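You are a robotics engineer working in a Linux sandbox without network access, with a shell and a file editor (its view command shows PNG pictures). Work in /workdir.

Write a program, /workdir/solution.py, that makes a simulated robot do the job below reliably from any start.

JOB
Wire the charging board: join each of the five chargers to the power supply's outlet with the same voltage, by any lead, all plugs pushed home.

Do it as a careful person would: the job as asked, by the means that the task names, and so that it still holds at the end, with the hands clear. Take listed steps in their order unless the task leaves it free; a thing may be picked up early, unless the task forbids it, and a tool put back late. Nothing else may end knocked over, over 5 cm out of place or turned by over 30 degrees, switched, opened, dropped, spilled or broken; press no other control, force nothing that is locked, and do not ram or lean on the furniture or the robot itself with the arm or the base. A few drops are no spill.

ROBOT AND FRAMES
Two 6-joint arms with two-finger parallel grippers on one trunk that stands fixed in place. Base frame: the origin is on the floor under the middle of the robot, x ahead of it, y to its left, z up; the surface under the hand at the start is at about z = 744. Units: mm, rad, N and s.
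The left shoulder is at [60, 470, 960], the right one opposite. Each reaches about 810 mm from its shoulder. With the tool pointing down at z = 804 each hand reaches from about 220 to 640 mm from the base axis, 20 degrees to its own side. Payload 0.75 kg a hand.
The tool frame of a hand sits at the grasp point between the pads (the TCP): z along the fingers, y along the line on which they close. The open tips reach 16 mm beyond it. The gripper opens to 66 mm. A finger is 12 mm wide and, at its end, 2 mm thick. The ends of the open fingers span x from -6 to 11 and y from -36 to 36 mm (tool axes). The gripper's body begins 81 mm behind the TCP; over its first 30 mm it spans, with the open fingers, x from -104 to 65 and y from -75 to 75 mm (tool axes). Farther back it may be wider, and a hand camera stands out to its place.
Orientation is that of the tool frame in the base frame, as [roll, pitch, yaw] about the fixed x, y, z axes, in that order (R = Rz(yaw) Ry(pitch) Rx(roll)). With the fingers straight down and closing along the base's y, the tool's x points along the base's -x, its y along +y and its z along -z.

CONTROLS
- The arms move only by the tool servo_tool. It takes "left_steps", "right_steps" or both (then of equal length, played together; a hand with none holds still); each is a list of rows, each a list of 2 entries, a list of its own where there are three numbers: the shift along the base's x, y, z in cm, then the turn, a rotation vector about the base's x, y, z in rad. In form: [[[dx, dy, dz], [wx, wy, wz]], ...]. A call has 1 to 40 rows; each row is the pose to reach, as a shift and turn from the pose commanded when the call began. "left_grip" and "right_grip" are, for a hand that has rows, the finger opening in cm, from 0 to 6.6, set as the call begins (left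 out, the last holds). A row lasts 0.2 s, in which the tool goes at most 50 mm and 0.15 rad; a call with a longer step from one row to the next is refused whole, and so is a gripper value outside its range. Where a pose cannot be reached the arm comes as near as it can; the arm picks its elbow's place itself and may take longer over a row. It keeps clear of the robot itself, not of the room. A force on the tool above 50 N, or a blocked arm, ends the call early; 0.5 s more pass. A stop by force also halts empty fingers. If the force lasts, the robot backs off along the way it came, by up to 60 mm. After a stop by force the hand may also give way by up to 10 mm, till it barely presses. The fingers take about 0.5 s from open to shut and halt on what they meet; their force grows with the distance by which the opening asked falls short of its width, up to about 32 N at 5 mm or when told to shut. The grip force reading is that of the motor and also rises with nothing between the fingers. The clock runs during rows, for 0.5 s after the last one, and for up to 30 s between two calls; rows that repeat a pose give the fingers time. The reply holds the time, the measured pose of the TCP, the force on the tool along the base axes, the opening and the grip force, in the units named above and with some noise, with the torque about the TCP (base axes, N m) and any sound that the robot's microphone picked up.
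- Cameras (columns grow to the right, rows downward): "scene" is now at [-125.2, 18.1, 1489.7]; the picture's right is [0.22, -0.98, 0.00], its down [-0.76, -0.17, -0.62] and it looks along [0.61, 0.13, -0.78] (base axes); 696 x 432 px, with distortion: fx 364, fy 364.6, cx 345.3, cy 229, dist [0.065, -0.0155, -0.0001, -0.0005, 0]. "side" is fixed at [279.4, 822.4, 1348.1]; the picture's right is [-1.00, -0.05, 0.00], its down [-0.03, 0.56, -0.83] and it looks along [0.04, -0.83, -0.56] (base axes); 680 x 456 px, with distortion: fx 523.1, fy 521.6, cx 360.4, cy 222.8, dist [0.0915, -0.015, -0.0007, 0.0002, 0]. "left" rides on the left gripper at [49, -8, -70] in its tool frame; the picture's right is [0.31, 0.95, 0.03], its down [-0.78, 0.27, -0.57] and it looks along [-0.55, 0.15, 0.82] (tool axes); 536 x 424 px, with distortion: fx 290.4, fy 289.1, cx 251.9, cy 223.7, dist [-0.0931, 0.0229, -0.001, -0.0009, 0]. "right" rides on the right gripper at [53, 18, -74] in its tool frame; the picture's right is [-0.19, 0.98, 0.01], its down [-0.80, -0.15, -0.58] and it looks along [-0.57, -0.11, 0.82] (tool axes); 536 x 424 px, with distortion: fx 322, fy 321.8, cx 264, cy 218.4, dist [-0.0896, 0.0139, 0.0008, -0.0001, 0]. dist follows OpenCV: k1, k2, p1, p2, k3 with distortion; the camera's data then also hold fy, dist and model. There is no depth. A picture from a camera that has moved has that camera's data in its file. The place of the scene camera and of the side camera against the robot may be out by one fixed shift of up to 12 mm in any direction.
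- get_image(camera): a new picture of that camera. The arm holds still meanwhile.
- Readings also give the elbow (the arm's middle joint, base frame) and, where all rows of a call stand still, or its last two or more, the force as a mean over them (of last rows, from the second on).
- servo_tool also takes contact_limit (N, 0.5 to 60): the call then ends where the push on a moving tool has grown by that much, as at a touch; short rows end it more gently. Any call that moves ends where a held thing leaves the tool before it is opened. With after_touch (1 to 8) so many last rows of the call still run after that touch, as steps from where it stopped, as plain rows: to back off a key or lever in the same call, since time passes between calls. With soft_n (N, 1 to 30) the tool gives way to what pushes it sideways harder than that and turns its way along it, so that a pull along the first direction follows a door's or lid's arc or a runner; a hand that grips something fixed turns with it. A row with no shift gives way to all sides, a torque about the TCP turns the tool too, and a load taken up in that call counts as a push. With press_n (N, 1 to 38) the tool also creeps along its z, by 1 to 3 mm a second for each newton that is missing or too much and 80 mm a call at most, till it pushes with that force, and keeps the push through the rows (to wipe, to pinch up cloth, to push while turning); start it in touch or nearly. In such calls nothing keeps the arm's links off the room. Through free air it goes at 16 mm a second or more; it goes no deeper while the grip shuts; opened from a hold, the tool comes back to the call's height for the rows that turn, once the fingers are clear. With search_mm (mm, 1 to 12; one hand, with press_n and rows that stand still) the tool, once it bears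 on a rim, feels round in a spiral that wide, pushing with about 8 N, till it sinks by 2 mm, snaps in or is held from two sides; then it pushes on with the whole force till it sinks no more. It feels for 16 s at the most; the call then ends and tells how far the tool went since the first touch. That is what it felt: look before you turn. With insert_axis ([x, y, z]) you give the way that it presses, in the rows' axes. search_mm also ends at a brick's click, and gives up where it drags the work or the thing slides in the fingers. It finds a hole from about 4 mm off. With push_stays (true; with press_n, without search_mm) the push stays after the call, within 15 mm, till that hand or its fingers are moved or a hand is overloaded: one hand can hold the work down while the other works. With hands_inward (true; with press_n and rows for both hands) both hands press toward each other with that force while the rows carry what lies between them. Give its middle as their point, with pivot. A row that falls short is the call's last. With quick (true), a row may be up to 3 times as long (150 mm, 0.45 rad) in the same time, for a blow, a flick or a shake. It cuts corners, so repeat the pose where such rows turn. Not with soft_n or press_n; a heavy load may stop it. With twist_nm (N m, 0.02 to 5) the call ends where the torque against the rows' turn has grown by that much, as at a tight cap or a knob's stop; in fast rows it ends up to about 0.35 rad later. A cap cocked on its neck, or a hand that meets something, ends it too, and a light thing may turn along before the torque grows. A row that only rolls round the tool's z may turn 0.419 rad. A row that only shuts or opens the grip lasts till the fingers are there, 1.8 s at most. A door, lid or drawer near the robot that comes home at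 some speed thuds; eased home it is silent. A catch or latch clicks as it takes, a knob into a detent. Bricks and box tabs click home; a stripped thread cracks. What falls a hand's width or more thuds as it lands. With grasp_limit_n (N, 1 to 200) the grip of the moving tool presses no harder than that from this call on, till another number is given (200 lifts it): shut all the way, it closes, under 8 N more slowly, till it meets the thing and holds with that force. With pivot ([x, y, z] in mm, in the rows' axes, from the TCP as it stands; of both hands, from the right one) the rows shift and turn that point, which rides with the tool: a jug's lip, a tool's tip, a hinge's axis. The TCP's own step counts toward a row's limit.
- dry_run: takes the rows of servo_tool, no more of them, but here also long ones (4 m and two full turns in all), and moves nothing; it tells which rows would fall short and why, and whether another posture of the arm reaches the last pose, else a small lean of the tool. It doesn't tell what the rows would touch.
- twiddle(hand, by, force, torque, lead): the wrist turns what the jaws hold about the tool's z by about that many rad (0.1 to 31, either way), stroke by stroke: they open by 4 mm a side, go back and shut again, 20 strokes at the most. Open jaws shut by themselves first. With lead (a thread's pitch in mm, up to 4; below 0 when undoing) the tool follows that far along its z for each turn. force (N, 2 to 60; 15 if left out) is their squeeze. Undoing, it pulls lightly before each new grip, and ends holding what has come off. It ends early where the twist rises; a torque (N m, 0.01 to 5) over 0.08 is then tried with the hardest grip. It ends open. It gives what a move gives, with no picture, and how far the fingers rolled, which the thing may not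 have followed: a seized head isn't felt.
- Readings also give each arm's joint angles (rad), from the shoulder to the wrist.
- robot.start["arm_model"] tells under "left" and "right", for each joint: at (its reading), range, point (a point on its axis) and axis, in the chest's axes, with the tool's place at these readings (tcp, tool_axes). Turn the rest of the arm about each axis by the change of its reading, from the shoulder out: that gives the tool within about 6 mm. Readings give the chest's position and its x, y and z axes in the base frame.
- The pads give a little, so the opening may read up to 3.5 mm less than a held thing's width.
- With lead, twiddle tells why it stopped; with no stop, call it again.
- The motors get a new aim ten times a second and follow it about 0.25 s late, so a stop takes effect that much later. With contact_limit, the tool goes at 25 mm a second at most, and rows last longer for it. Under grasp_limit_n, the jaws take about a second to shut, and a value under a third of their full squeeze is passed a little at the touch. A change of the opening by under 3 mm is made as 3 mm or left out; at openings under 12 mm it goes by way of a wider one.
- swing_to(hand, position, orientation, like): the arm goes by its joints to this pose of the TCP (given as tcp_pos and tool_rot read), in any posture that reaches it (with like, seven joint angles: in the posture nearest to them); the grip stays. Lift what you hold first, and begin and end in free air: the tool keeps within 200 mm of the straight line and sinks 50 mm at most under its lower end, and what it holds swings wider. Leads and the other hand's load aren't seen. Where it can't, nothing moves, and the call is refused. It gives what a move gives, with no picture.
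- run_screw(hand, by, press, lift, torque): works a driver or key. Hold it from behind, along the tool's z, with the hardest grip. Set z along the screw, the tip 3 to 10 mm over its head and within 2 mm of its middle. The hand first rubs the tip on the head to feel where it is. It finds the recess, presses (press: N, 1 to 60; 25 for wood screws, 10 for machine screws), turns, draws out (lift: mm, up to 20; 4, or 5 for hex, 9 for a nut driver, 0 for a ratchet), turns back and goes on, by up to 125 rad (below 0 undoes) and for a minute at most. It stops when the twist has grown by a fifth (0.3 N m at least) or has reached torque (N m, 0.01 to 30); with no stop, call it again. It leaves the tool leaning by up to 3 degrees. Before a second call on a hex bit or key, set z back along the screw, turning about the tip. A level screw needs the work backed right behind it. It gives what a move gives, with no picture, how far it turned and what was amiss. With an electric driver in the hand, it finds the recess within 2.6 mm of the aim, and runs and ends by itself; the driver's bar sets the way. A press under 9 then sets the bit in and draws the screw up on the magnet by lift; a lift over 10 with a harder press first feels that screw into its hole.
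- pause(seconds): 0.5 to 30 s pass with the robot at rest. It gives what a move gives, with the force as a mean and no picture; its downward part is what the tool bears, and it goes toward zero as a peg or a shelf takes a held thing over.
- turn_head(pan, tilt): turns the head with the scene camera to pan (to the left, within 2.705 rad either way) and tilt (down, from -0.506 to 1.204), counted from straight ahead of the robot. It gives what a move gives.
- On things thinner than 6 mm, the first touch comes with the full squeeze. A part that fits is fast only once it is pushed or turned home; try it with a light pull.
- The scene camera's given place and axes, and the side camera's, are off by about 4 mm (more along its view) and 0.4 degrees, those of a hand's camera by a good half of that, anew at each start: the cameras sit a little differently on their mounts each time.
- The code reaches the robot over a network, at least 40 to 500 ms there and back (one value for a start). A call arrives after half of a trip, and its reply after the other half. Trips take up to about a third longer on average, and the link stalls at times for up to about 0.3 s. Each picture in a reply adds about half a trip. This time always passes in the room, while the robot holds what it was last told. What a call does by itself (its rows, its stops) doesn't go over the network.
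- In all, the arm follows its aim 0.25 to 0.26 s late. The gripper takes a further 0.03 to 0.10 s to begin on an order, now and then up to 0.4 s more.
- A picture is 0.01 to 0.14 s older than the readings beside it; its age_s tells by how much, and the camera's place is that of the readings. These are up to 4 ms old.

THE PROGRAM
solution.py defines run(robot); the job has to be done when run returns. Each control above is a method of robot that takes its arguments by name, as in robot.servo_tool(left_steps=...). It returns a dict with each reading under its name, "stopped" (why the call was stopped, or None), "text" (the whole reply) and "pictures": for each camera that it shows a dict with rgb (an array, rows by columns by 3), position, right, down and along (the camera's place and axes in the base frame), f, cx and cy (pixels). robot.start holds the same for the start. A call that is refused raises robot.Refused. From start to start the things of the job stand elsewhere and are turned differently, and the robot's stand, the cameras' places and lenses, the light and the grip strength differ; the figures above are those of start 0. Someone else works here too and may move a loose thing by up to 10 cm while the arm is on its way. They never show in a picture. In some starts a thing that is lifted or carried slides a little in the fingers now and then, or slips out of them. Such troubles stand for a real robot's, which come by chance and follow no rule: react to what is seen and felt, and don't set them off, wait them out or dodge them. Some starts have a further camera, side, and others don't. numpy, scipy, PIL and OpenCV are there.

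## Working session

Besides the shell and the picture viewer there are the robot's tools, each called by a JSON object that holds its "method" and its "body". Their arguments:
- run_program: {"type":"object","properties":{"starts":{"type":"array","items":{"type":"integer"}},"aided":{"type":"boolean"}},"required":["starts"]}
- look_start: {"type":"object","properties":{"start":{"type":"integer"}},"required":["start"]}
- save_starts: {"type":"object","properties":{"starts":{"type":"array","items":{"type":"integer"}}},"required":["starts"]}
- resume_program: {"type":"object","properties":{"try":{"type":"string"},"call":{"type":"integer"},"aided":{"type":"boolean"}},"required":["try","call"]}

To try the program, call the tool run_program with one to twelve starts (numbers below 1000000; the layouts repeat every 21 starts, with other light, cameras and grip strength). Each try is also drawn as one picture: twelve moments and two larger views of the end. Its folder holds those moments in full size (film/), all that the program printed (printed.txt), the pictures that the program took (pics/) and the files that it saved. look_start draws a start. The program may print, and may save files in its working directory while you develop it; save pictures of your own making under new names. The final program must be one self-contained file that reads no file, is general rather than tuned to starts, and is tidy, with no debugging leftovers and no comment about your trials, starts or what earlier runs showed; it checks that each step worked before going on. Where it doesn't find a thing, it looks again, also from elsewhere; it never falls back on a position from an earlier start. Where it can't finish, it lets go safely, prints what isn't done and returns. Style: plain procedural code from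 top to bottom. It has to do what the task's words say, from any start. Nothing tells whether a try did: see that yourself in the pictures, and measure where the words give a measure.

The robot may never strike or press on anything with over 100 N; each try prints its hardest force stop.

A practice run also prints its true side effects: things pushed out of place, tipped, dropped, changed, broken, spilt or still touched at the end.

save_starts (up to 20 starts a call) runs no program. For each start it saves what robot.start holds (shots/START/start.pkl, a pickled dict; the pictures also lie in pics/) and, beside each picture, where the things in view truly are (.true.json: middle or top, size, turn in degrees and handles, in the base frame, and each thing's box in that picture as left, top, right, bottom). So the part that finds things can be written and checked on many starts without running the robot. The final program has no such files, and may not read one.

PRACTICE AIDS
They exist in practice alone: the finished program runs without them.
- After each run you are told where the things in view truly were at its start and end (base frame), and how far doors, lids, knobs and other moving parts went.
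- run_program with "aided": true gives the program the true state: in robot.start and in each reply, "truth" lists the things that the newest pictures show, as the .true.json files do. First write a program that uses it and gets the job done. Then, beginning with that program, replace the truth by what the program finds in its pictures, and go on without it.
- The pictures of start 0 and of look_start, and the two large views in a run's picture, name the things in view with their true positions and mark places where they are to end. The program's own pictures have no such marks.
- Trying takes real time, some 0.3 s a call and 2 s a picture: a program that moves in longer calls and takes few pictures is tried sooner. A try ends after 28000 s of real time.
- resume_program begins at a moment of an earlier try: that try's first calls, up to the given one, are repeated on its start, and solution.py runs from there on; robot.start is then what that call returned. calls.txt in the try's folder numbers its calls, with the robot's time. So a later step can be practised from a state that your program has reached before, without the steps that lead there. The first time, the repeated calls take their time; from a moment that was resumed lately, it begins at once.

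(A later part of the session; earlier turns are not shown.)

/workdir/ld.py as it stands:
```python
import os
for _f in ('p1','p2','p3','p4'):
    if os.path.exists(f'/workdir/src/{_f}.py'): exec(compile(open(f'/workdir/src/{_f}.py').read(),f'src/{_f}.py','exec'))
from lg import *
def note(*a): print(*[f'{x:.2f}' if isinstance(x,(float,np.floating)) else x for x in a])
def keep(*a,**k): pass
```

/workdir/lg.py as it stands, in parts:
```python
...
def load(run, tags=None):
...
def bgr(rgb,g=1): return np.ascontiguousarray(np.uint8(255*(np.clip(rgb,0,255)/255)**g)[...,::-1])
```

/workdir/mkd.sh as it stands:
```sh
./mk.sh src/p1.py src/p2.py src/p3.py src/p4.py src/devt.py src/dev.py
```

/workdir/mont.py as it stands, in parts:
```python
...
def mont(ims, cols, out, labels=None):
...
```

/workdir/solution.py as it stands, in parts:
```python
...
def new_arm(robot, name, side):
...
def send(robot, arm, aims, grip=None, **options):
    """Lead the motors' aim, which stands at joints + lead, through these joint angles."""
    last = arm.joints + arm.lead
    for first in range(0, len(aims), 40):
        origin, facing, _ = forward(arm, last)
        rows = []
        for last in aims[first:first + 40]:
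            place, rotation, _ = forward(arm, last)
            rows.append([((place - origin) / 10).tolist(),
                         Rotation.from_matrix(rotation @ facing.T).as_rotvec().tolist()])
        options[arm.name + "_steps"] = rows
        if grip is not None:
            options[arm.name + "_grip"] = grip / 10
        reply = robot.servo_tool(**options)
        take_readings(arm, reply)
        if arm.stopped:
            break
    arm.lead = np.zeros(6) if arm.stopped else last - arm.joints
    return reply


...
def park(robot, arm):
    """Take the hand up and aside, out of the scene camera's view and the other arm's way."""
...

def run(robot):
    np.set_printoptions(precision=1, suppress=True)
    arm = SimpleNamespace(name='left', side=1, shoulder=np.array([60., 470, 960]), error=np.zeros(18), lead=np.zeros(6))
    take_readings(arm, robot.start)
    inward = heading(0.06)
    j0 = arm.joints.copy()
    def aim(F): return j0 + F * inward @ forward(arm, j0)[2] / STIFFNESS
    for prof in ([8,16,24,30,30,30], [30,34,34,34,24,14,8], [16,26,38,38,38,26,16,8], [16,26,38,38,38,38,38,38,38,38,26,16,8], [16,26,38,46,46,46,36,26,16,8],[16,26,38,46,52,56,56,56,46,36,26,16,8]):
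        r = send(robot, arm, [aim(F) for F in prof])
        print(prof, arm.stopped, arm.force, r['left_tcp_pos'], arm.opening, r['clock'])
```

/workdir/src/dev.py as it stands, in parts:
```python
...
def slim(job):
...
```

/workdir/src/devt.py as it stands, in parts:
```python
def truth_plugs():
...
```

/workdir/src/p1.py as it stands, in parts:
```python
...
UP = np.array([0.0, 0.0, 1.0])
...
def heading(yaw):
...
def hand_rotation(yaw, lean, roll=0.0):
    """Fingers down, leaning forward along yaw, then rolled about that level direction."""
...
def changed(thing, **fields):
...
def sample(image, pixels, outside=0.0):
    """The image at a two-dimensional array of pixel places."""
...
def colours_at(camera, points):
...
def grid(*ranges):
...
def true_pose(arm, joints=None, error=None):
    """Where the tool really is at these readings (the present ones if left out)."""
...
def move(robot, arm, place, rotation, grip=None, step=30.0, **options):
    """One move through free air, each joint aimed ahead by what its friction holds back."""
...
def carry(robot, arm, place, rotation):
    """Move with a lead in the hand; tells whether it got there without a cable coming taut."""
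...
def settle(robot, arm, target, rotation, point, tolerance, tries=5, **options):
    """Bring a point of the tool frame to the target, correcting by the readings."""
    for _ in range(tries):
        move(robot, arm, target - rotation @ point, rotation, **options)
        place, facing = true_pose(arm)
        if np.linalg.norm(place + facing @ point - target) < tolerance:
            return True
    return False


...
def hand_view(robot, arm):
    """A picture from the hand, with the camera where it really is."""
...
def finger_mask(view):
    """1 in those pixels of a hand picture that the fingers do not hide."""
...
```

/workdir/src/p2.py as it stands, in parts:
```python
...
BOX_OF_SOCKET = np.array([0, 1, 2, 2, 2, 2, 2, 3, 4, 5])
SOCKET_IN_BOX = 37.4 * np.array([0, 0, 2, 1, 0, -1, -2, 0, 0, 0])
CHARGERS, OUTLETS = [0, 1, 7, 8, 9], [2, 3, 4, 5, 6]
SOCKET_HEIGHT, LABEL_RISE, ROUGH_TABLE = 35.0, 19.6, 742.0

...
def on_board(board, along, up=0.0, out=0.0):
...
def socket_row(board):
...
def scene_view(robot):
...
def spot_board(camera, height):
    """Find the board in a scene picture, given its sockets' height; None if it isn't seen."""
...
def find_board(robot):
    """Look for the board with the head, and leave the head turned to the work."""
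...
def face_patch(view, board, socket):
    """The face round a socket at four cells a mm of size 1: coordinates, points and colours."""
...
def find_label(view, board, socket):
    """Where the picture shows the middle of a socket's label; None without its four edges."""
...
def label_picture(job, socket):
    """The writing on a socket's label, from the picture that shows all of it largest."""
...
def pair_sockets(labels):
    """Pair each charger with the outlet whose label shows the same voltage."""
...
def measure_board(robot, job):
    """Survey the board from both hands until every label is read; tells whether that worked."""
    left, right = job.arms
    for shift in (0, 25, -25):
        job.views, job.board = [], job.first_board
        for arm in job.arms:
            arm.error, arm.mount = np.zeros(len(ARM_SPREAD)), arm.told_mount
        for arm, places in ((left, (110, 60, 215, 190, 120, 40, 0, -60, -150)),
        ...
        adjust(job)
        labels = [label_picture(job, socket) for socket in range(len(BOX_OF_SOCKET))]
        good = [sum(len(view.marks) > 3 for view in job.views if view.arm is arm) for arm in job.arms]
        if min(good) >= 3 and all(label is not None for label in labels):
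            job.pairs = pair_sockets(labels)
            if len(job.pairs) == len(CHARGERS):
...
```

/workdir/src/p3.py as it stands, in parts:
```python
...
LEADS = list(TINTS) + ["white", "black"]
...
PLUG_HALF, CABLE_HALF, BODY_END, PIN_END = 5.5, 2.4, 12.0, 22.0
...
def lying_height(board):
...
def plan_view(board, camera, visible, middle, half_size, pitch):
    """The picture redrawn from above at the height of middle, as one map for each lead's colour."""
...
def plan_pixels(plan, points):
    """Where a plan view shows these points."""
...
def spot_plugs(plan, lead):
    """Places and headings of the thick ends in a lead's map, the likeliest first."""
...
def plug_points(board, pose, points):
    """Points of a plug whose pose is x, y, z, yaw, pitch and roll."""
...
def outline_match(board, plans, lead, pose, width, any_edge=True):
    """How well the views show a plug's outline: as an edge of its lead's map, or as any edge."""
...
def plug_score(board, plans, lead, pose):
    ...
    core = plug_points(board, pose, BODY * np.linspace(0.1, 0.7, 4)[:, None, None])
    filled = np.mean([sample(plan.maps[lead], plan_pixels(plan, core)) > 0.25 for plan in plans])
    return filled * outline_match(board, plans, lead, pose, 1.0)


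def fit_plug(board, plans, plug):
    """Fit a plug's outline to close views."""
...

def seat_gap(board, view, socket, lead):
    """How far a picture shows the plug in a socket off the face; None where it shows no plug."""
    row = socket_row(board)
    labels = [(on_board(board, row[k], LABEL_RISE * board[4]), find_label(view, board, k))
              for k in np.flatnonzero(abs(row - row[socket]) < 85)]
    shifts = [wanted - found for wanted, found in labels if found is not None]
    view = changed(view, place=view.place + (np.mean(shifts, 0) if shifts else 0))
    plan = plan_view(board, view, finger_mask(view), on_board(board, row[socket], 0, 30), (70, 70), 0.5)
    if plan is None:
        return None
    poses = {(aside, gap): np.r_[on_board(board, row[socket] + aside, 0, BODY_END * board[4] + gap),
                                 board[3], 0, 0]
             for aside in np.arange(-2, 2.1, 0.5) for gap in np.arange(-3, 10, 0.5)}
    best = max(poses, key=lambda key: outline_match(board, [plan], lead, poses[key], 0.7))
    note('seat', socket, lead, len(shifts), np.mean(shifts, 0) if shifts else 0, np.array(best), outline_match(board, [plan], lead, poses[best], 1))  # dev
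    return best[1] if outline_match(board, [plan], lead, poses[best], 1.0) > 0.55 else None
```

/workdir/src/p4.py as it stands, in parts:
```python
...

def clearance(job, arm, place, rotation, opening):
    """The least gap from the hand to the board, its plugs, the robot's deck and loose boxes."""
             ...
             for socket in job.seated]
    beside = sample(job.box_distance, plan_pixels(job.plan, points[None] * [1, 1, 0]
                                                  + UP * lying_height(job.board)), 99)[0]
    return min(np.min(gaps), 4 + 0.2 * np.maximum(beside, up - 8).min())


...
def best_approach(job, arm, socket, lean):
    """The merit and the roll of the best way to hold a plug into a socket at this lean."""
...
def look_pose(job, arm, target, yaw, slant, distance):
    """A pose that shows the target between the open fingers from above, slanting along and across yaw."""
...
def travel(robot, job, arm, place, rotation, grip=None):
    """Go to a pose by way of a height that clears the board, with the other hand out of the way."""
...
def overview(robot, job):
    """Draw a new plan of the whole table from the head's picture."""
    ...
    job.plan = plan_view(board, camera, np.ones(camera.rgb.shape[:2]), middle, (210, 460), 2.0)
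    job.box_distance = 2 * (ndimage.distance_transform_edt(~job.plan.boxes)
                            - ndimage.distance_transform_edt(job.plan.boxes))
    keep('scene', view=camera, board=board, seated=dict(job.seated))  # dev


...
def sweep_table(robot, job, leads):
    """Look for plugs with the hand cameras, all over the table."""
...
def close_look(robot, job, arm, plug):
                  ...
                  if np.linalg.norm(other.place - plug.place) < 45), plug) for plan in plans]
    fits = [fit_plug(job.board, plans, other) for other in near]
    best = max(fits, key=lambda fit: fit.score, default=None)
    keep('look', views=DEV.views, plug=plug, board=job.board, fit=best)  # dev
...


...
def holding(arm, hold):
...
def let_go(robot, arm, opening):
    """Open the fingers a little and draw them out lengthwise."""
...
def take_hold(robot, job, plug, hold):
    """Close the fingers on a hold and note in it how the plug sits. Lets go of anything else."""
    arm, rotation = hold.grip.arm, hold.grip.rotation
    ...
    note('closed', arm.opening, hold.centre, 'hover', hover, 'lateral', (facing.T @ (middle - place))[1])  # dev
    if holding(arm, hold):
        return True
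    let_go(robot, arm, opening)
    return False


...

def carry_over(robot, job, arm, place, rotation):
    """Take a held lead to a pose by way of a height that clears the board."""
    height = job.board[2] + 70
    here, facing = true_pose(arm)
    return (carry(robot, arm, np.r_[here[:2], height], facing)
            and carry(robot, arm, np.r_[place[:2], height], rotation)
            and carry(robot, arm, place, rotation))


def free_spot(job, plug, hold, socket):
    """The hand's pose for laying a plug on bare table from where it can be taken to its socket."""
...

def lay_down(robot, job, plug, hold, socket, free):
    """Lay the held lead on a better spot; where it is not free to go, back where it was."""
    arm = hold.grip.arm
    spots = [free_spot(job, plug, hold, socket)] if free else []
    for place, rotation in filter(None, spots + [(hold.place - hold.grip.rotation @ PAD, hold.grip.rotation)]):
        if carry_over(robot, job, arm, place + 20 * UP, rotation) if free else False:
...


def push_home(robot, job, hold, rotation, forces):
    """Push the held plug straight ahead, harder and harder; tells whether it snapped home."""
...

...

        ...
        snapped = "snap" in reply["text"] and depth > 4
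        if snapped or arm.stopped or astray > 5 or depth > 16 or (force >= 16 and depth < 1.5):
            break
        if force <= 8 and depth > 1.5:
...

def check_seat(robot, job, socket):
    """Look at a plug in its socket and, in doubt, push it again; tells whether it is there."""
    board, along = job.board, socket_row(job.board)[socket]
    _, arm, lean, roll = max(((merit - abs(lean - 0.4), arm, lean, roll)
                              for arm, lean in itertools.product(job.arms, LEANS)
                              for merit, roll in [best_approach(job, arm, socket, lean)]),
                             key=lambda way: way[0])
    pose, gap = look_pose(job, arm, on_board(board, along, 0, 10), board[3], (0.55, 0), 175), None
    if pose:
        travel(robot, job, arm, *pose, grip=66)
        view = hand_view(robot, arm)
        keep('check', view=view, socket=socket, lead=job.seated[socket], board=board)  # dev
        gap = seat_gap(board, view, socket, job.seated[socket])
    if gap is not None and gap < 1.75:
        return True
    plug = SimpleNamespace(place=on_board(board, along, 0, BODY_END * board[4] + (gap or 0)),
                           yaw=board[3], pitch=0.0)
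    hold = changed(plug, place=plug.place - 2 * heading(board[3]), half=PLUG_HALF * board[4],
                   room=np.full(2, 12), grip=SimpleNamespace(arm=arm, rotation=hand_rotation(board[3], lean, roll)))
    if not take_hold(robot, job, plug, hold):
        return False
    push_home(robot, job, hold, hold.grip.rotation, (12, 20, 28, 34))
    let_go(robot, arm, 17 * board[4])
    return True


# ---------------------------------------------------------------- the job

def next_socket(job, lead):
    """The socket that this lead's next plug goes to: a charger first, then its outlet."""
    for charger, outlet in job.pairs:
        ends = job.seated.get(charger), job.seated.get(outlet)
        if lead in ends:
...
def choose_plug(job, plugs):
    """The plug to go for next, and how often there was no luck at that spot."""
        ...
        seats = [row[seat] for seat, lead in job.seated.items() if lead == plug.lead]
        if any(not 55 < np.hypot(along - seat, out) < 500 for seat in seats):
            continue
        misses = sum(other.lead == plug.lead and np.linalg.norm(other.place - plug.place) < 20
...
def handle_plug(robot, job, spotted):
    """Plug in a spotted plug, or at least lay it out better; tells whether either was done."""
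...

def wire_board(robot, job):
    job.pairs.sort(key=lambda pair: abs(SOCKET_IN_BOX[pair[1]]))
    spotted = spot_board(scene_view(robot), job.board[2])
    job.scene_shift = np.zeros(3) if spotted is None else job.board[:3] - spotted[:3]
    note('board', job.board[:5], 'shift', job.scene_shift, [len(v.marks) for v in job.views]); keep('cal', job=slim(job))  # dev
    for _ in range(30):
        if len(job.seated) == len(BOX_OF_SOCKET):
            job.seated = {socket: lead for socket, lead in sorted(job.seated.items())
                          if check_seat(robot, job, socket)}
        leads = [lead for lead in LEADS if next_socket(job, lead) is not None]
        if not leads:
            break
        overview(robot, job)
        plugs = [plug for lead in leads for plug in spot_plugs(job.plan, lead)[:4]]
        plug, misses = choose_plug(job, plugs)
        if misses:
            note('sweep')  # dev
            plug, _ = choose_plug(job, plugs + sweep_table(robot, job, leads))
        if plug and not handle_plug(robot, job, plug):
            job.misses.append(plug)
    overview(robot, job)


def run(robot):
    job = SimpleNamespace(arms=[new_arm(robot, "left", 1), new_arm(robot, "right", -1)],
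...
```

View /workdir/v/m.png

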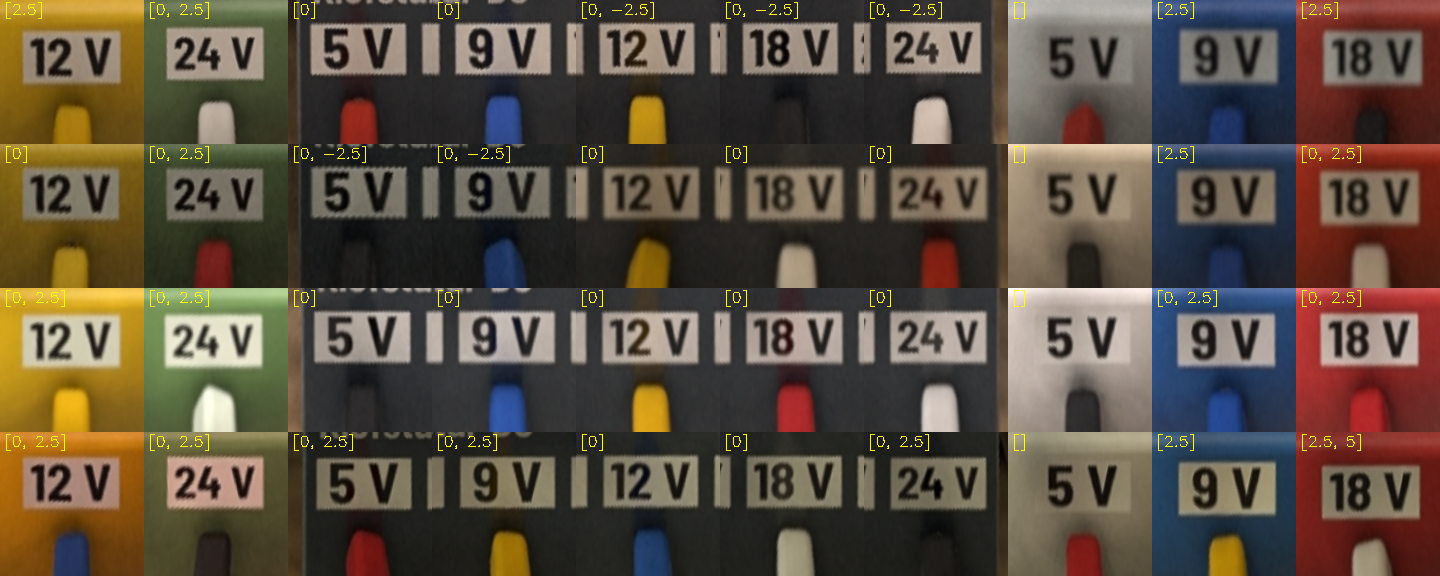

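```bash
cd /workdir && cp -r src src_016 && python3 - <<'E'
import re
def sub(f,a,b):
    s=open(f).read(); assert s.count(a)==1,(f,a,s.count(a)); open(f,'w').write(s.replace(a,b))
sub('src/p3.py','''def seat_gap(board, view, socket, lead):
    """How far a picture shows the plug in a socket off the face; None where it shows no plug."""
    row = socket_row(board)
    labels = [(on_board(board, row[k], LABEL_RISE * board[4]), find_label(view, board, k))
              for k in np.flatnonzero(abs(row - row[socket]) < 85)]
    shifts = [wanted - found for wanted, found in labels if found is not None]
    view = changed(view, place=view.place + (np.mean(shifts, 0) if shifts else 0))
    plan = plan_view(board, view, finger_mask(view), on_board(board, row[socket], 0, 30), (70, 70), 0.5)
    if plan is None:
        return None
    poses = {(aside, gap): np.r_[on_board(board, row[socket] + aside, 0, BODY_END * board[4] + gap),
                                 board[3], 0, 0]
             for aside in np.arange(-2, 2.1, 0.5) for gap in np.arange(-3, 10, 0.5)}
    best = max(poses, key=lambda key: outline_match(board, [plan], lead, poses[key], 0.7))
    note('seat', socket, lead, len(shifts), np.mean(shifts, 0) if shifts else 0, np.array(best), outline_match(board, [plan], lead, poses[best], 1))  # dev
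    return best[1] if outline_match(board, [plan], lead, poses[best], 1.0) > 0.55 else None''',
'''def seat_gap(job, view, socket):
    """How far a picture shows the plug in a socket off the face; None where it can't tell."""
    board, lead, label = job.board, job.seated[socket], job.labels[socket]
    along = socket_row(board)[socket]
    _, _, points, colours = face_patch(view, board, socket)
    face = cv2.GaussianBlur(colours.mean(2), (0, 0), 2)
    _, likeness, _, (j, i) = cv2.minMaxLoc(cv2.matchTemplate(face, label, cv2.TM_CCOEFF_NORMED))
    shift = (on_board(board, along, LABEL_RISE * board[4])
             - points[i + label.shape[0] // 2, j + label.shape[1] // 2])
    plan = plan_view(board, changed(view, place=view.place + shift), finger_mask(view),
                     on_board(board, along, 0, 30), (70, 70), 0.5)
    if plan is None or likeness < 0.6:
        return None

    def match(aside, gap, roll):
        place = on_board(board, along + aside, 0, BODY_END * board[4] + gap)
        return outline_match(board, [plan], lead, np.r_[place, board[3], 0, roll], 0.7)

    best = max(itertools.product(np.arange(-1.5, 1.6, 0.5), np.arange(-3, 10, 0.5),
                                 np.arange(4) * np.pi / 8), key=lambda way: match(*way))
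    note('seat', socket, lead, likeness, shift, np.array(best), match(*best))  # dev
    return best[1] if match(*best) > 0.5 else None''')
sub('src/p2.py','''        labels = [label_picture(job, socket) for socket in range(len(BOX_OF_SOCKET))]
        good = [sum(len(view.marks) > 3 for view in job.views if view.arm is arm) for arm in job.arms]
        if min(good) >= 3 and all(label is not None for label in labels):
            job.pairs = pair_sockets(labels)''','''        job.labels = [label_picture(job, socket) for socket in range(len(BOX_OF_SOCKET))]
        good = [sum(len(view.marks) > 3 and view.arm is arm for view in job.views)
                for arm in job.arms]
        if min(good) >= 3 and all(label is not None for label in job.labels):
            job.pairs = pair_sockets(job.labels)''')
E
cat > i2.py <<'E'
from ld import *
for run in sys.argv[1:]:
  D=load('runs/'+run,['check'])[:10]
  if 'job' in D[0]:
    for d in D: seat_gap(d['job'],d['view'],d['socket'])
    continue
  lab={}
  for d in D:
    k=d['socket']
    if k in OUTLETS:
      f=find_label(d['view'],d['board'],k); b=d['board']
      v=changed(d['view'],place=d['view'].place+on_board(b,socket_row(b)[k],LABEL_RISE*b[4])-f)
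      up, along = grid((7.5, -7.6, -0.25), (14.5, -14.6, -0.25))
      lab[k]=cv2.GaussianBlur(colours_at(v,on_board(b, socket_row(b)[k] + along * b[4], (LABEL_RISE + up) * b[4])).mean(2),(0,0),2)
  for a,b in ((0,4),(1,6),(7,2),(8,3),(9,5)): lab[a]=lab[b]
  for d in D: seat_gap(SimpleNamespace(board=d['board'],labels=lab,seated={d['socket']:d['lead']}),d['view'],d['socket'])
E
time python3 i2.py 016_start5 016_start14 016_start12
```

```text
seat 0 yellow 0.98 [ 0.03 -0.26  2.68] [-0.5  1.5  0. ] 0.88
seat 1 white 0.98 [ 0.06 -0.51  1.39] [-0.5  1.5  0. ] 0.75
seat 2 red 1.00 [ 0.09 -0.77 -0.15] [0. 2. 0.] 0.92
seat 3 blue 1.00 [ 0.06 -0.51 -0.15] [0.  0.5 0. ] 0.89
seat 4 yellow 1.00 [ 0.06 -0.51 -0.41] [0.   0.5  0.39] 0.93
seat 5 black 1.00 [ 0.09 -0.77 -0.41] [0. 1. 0.] 0.70
seat 6 white 0.99 [ 0.12 -1.03 -0.67] [1.5 1.5 0. ] 0.74
seat 7 red 0.98 [-0.15  1.28  2.94] [0.   1.5  0.79] 0.88
seat 8 blue 0.97 [-0.18  1.54  2.43] [0.5 2.  0. ] 0.83
seat 9 black 0.95 [-0.18  1.54  2.94] [0.5 2.  0. ] 0.78
seat 0 yellow 0.99 [-0.02 -0.26  1.39] [0. 1. 0.] 0.87
seat 1 white 0.98 [-0.09 -1.03  1.39] [-0.5   1.    0.39] 0.69
seat 2 black 1.00 [ 0.07  0.77 -0.15] [-0.5  0.5  0. ] 0.71
seat 3 blue 1.00 [ 0.07  0.77 -0.15] [0.  0.5 0. ] 0.91
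seat 4 yellow 1.00 [0.07 0.77 0.1 ] [ 0. -1.  0.] 0.93
seat 5 red 1.00 [0.07 0.77 0.1 ] [0.  0.5 0. ] 0.90
seat 6 white 1.00 [ 0.07  0.77 -0.15] [-0.5  1.   0. ] 0.74
seat 7 black 0.98 [0.07 0.77 0.1 ] [0.5 1.5 0. ] 0.80
seat 8 blue 0.98 [0.07 0.77 0.88] [0.5 2.  0. ] 0.87
seat 9 red 0.98 [0.04 0.51 0.62] [1.  1.5 0. ] 0.83
seat 0 blue 0.98 [-0.03 -0.54  0.64] [-1.5  1.5  0. ] 0.92
seat 1 black 0.97 [-0.02 -0.27  0.38] [0.5 1.  0. ] 0.78
seat 2 red 1.00 [0.08 1.34 0.91] [-1.5   1.    1.18] 0.88
seat 3 yellow 1.00 [0.06 1.07 0.38] [-0.5   1.5   0.39] 0.94
seat 4 blue 1.00 [ 0.05  0.8  -0.16] [0. 1. 0.] 0.91
seat 5 white 1.00 [0.05 0.8  0.11] [0.5 1.  0. ] 0.75
seat 6 black 1.00 [0.05 0.8  0.64] [-0.5  1.5  0. ] 0.70
seat 7 red 0.98 [0.05 0.8  1.72] [0. 1. 0.] 0.91
seat 8 yellow 0.99 [0.06 1.07 2.52] [0.5 1.5 0. ] 0.95
seat 9 white 0.97 [0.06 1.07 3.87] [0.5  1.5  1.18] 0.74
real	0m11.014s
user	0m11.127s
sys	0m0.096s
```

```bash
cd /workdir && cat > sub.py <<'E'
def sub(f,a,b):
    f='/workdir/src/'+f+'.py'
    s=open(f).read(); assert s.count(a)==1,(f,a,s.count(a)); open(f,'w').write(s.replace(a,b))
def redef(f,name,b):
    import re
    f='/workdir/src/'+f+'.py'; s=open(f).read()
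    m=re.search(r'^def '+name+r'\(.*?(?=\n\n\n|\Z)',s,re.S|re.M); assert m,name
    open(f,'w').write(s[:m.start()]+b.strip('\n')+(s[m.end():] or '\n'))
E
python3 - <<'E'
from sub import *
redef('p4','carry_over','''
def carry_over(robot, job, arm, place, rotation):
    """Take a held lead to a pose; unless that is close by, at a height that clears the board."""
    here, facing = true_pose(arm)
    way = [(place, rotation)]
    if np.linalg.norm((place - here)[:2]) > 45 or abs(rotation - facing).max() > 0.1:
        height = job.board[2] + 70
        way = [(np.r_[here[:2], height], facing), (np.r_[place[:2], height], rotation)] + way
    return all(carry(robot, arm, *pose) for pose in way)
''')
redef('p4','lay_down','''
def lay_down(robot, job, hold, spot):
    """Lay the held lead on a spot; with none, or one that it can't get to, back where it was."""
    arm, origin = hold.grip.arm, (hold.place - hold.grip.rotation @ PAD, hold.grip.rotation)
    for place, rotation in filter(None, (spot, origin)):
        if carry_over(robot, job, arm, place + 20 * UP, rotation):
            move(robot, arm, place + 2 * UP, rotation, step=4)
            break
    let_go(robot, arm, max(arm.opening + 10, 20))
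''')
sub('p4','''        lay_down(robot, job, plug, hold, socket, free)''','''        lay_down(robot, job, hold, free_spot(job, plug, hold, socket) if free else None)''')
sub('p4','''        if snapped or arm.stopped or astray > 5 or depth > 16 or (force >= 16 and depth < 1.5):
            break''','''        overloaded = arm.stopped and "blocked" not in arm.stopped
        if snapped or overloaded or astray > 5 or depth > 16 or (force >= 16 and depth < 1.5):
            break''')
redef('p4','check_seat','''
def check_seat(robot, job, socket):
    """Look at a plug in its socket and, in doubt, push it again; tells whether it is there."""
    board, along = job.board, socket_row(job.board)[socket]
    _, arm, lean, roll = max(((merit - abs(lean - 0.4), arm, lean, roll)
                              for arm, lean in itertools.product(job.arms, LEANS)
                              for merit, roll in [best_approach(job, arm, socket, lean)]),
                             key=lambda way: way[0])
    pose = look_pose(job, arm, on_board(board, along, 0, 10), board[3], (0.55, 0), 175)
    gap = None
    if pose:
        travel(robot, job, arm, *pose, grip=66)
        view = hand_view(robot, arm)
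        keep('check', view=view, socket=socket, job=SimpleNamespace(board=board, seated=dict(job.seated), labels=job.labels))  # dev
        gap = seat_gap(job, view, socket)
    if gap is not None and gap < 2.25:
        return True
    plug = SimpleNamespace(place=on_board(board, along, 0, BODY_END * board[4] + (gap or 0)),
                           yaw=board[3], pitch=0.0)
    hold = changed(plug, place=plug.place - 2 * heading(board[3]), half=PLUG_HALF * board[4],
                   room=np.full(2, 12),
                   grip=SimpleNamespace(arm=arm, rotation=hand_rotation(board[3], lean, roll)))
    opening = take_hold(robot, job, plug, hold)
    there = arm.opening > hold.half
    if there:
        push_home(robot, job, hold, hold.grip.rotation, (12, 20, 26, 32))
    let_go(robot, arm, opening)
    return there
''')
sub('p4','''    """Close the fingers on a hold and note in it how the plug sits. Lets go of anything else."""''','''    """Close the fingers on a hold and note in it how the plug sits. Returns how wide they were."""''')
sub('p4','''    if holding(arm, hold):
        return True
    let_go(robot, arm, opening)
    return False
''','''    return opening
''')
sub('p4','''    arm = hold.grip.arm
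    if not take_hold(robot, job, plug, hold):
        job.fumbles''','''    arm, opening = hold.grip.arm, take_hold(robot, job, plug, hold)
    if not holding(arm, hold):
        let_go(robot, arm, opening)
        job.fumbles''')
sub('p4','''    fits = [fit_plug(job.board, plans, other) for other in near]
    best = max(fits, key=lambda fit: fit.score, default=None)''','''    best = max((fit_plug(job.board, plans, other) for other in near),
               key=lambda fit: fit.score, default=None)''')
sub('p3','''    filled = np.mean([sample(plan.maps[lead], plan_pixels(plan, core)) > 0.25 for plan in plans])
    return filled * outline_match(board, plans, lead, pose, 1.0)''','''    filled = np.mean([sample(plan.maps[lead], plan_pixels(plan, core)) > 0.25 for plan in plans])
    lying = -8 < pose[2] - lying_height(board) < 22
    return lying * filled * outline_match(board, plans, lead, pose, 1.0)''')
sub('p1','''        place, facing = true_pose(arm)
        if np.linalg.norm(place + facing @ point - target) < tolerance:
            return True
    return False
''','''        place, facing = true_pose(arm)
        if arm.stopped or np.linalg.norm(place + facing @ point - target) < tolerance:
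            break
''')
E
cat > j3.py <<'E'
from ld import *
# refit all logged close looks; print score, height, truth distance, plus width measure
for run in sys.argv[1:]:
  for d in load('runs/'+run,['look']):
    if d['fit'] is None: continue
    b=d['board']; f=d['fit']; T=truth_plugs(d['truth']).get(f.lead,[])
    dist=min([np.linalg.norm((m-f.place)[:2]) for m,_ in T],default=999)
    plans=[plan_view(b,v,finger_mask(v),d['plug'].place,(100,100),0.5) for v in d['views']]; plans=[p for p in plans if p]
    pose=np.r_[f.place,f.yaw,f.pitch,f.roll]
    ring=plug_points(b,pose,np.array([[[x,y,0] for x in np.arange(-10,11,2.5) for y in (-12,-10,10,12)]+[[x,y,0] for x in (18,21) for y in (-8,-5,5,8)]]))
    around=np.mean([sample(p.maps[f.lead],plan_pixels(p,ring))>0.25 for p in plans])
    own=outline_match(b,plans,f.lead,pose,1.5,False)
    if dist>8 or f.score<0.6 or around>0.25 or own<0.25: print(run,d['n'],f.lead,f'score {f.score:.2f} z {f.place[2]-lying_height(b):.1f} dist {dist:.0f} around {around:.2f} own {own:.2f}')
E
python3 j3.py 016_start{2,5,8,10,12,14} 015_start{3,4,13}
```

```text
016_start2 410 black score 0.58 z -0.5 dist 5 around 0.01 own 0.52
016_start5 450 white score 0.09 z -0.7 dist 194 around 0.01 own 0.27
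016_start5 460 white score 0.17 z -0.8 dist 138 around 0.06 own 0.13
016_start5 470 white score 0.25 z -0.1 dist 166 around 0.03 own 0.15
016_start5 554 white score 0.51 z 1.2 dist 7 around 0.00 own 0.25
016_start5 789 red score 0.27 z -122.5 dist 70 around 0.08 own 0.33
016_start5 800 red score 0.21 z 3.7 dist 104 around 0.08 own 0.28
016_start5 810 red score 0.24 z 0.0 dist 125 around 0.10 own 0.08
016_start5 837 red score 0.71 z 32.2 dist 270 around 0.19 own 0.29
016_start5 873 red score 0.45 z 6.3 dist 257 around 0.36 own 0.25
016_start5 910 red score 0.27 z -151.7 dist 73 around 0.05 own 0.36
016_start5 937 red score 0.25 z 3.2 dist 108 around 0.02 own 0.28
016_start5 965 red score 0.21 z 0.1 dist 156 around 0.03 own 0.25
016_start5 993 red score 0.22 z -0.9 dist 126 around 0.10 own -0.09
016_start5 1020 red score 0.27 z -119.5 dist 68 around 0.09 own 0.34
016_start8 370 red score 0.23 z 0.3 dist 188 around 0.03 own 0.19
016_start8 380 red score 0.19 z 0.5 dist 142 around 0.03 own 0.30
016_start12 237 white score 0.62 z -1.4 dist 2 around 0.00 own 0.17
015_start3 304 white score 0.59 z 0.3 dist 3 around 0.00 own 0.25
```

```bash
cd /workdir && python3 - <<'E'
from sub import *
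redef('p3','plug_score','''
def plug_score(board, plans, lead, pose):
    """How far the views bear out a plug of this colour lying in this pose, up to about 1."""
    def share(points):
        points = plug_points(board, pose, points)
        return np.mean([sample(plan.maps[lead], plan_pixels(plan, points)) > 0.25
                        for plan in plans])

    inside = share(BODY * np.linspace(0.1, 0.7, 4)[:, None, None])
    beside = share(np.linspace([[-10, -11, 0], [-10, 11, 0]], [[15, -11, 0], [15, 11, 0]], 11))
    lying = -8 < pose[2] - lying_height(board) < 22
    return lying * (inside - beside) * outline_match(board, plans, lead, pose, 1.0)
''')
E
cat > j4.py <<'E'
from ld import *
ims=[]
for run,n in (('016_start5',813),('016_start5',148),('016_start12',0),('016_start2',0)):
    d=[d for d in load('runs/'+run,['scene']) if d['n']>=n][0]
    b=d['board']; c=d['view']
    p=plan_view(b,c,np.ones(c.rgb.shape[:2]),on_board(b,-40,lying_height(b)-b[2],140),(210,460),2.0)
    im=bgr(colours_at(c,p.points)); e=p.boxes&~ndimage.binary_erosion(p.boxes); im[e]=(0,255,0)
    ims.append(cv2.resize(im[::-1,::-1],None,fx=1.6,fy=1.6))
mont(ims,2,'v/m.png')
for d in load('runs/016_start5',['look']):
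    if d['n'] in (837,873,554):
        b=d['board'];f=d['fit'];plans=[plan_view(b,v,finger_mask(v),d['plug'].place,(100,100),0.5) for v in d['views']]
        print(plug_score(b,plans,f.lead,np.r_[f.place,f.yaw,f.pitch,f.roll]))
E
python3 j4.py
```

```text
0.5146766205628713
0.0
0.21286114593121136
```

View /workdir/v/m.png

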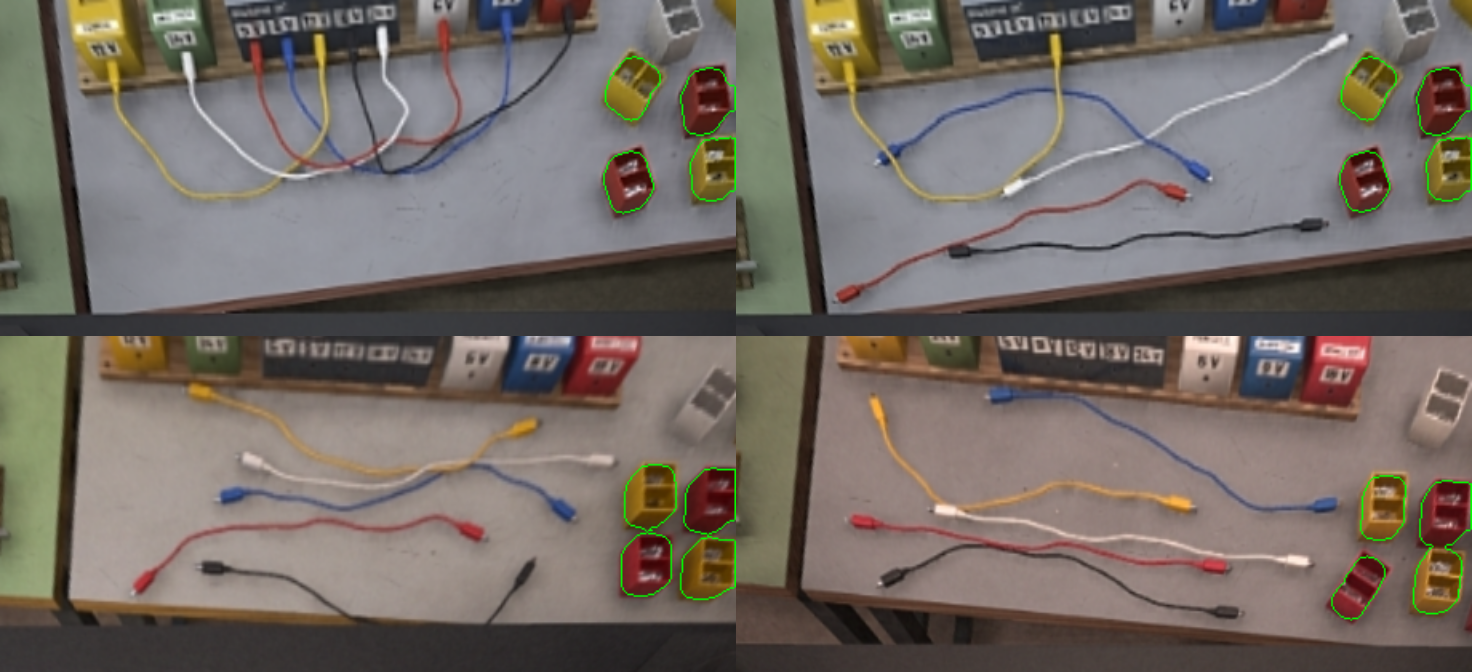

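```bash
cd /workdir && python3 - <<'E'
from sub import *
sub('p4','''def clearance(job, arm''','''def box_distance(job, points):
    """How far points are beside the nearest loose box on the table; below 0 over one."""
    level = points[None] * [1, 1, 0] + UP * lying_height(job.board)
    return sample(job.box_distances, plan_pixels(job.plan, level), 99)[0]


def clearance(job, arm''')
sub('p4','''    beside = sample(job.box_distance, plan_pixels(job.plan, points[None] * [1, 1, 0]
                                                  + UP * lying_height(job.board)), 99)[0]
    return min(np.min(gaps), 4 + 0.2 * np.maximum(beside, up - 8).min())''','''    return min(np.min(gaps), 4 + 0.2 * np.maximum(box_distance(job, points), up - 8).min())''')
sub('p4','''    job.box_distance = 2 * (ndimage.distance_transform_edt(~job.plan.boxes)
                            - ndimage''','''    job.box_distances = 2 * (ndimage.distance_transform_edt(~job.plan.boxes)
                             - ndimage''')
sub('p4','''        if any(not 55 < np.hypot(along - seat, out) < 500 for seat in seats):
            continue''','''        if (any(not 55 < np.hypot(along - seat, out) < 500 for seat in seats)
                or box_distance(job, plug.place[None])[0] < -6):
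            continue''')
redef('p4','wire_board','''
def wire_board(robot, job):
    """Plug in one plug after the other, looking afresh for each, and check them all at the end."""
    job.pairs.sort(key=lambda pair: abs(SOCKET_IN_BOX[pair[1]]))
    spotted = spot_board(scene_view(robot), job.board[2])
    job.scene_shift = np.zeros(3) if spotted is None else job.board[:3] - spotted[:3]
    note('board', job.board[:5], 'shift', job.scene_shift, [len(v.marks) for v in job.views]); keep('cal', job=slim(job))  # dev
    for _ in range(MOST_TURNS):
        leads = [lead for lead in LEADS if next_socket(job, lead) is not None]
        if not leads:
            break
        overview(robot, job)
        plugs = [plug for lead in leads for plug in spot_plugs(job.plan, lead)[:4]]
        plug, misses = choose_plug(job, plugs)
        if misses:
            note('sweep')  # dev
            plug, _ = choose_plug(job, plugs + sweep_table(robot, job, leads))
        if plug and not handle_plug(robot, job, plug):
            job.misses.append(plug)
        if len(job.seated) == len(BOX_OF_SOCKET):
            job.seated = {socket: lead for socket, lead in sorted(job.seated.items())
                          if check_seat(robot, job, socket)}
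    overview(robot, job)  # dev
''')
redef('p4','run','''
def run(robot):
    job = SimpleNamespace(arms=[new_arm(robot, "left", 1), new_arm(robot, "right", -1)],
                          pairs=[], seated={}, misses=[], fumbles=[])
    try:
        for arm in job.arms:
            park(robot, arm)
        job.first_board = find_board(robot)
        if job.first_board is not None and measure_board(robot, job):
            wire_board(robot, job)
        else:
            print("The board and its labels could not be made out.")
    except robot.Refused as refusal:
        note(traceback.format_exc())  # dev
        print(f"The robot refused a move: {refusal}")
        for arm in (arm for arm in job.arms if not arm.parked):
            let_go(robot, arm, max(arm.opening, 20))
    for arm in job.arms:
        park(robot, arm)
    joined = [charger for charger, outlet in job.pairs if {charger, outlet} <= set(job.seated)]
    for charger, colour in zip(CHARGERS, CHARGER_COLOURS):
        if charger not in joined:
            print(f"Not done: the {colour} charger is not joined to its outlet.")
''')
sub('p4','''# ---------------------------------------------------------------- the job

''','''# ---------------------------------------------------------------- the job

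MOST_TURNS = 40


''')
sub('p2','''SOCKET_HEIGHT, LABEL_RISE''','''CHARGER_COLOURS = ["yellow", "green", "white", "blue", "red"]
SOCKET_HEIGHT, LABEL_RISE''')
sub('p1','''            options[arm.name + "_grip"] = grip / 10''','''            options[arm.name + "_grip"] = min(grip, 66) / 10''')
E
cat > mkf.sh <<'E'
#!/bin/bash
cd /workdir; python3 - <<'P'
parts=[''.join(l for l in open(f'src/p{k}.py') if not l.rstrip().endswith('# dev')).strip('\n') for k in (1,2,3,4)]
open('solution.py','w').write('\n\n\n'.join(parts)+'\n')
P
python3 -m py_compile solution.py; wc -l solution.py; grep -n 'DEV\|note(\|keep(' solution.py
E
chmod +x mkf.sh; ./mkf.sh; ./mkd.sh
```

```text
1330 solution.py
```

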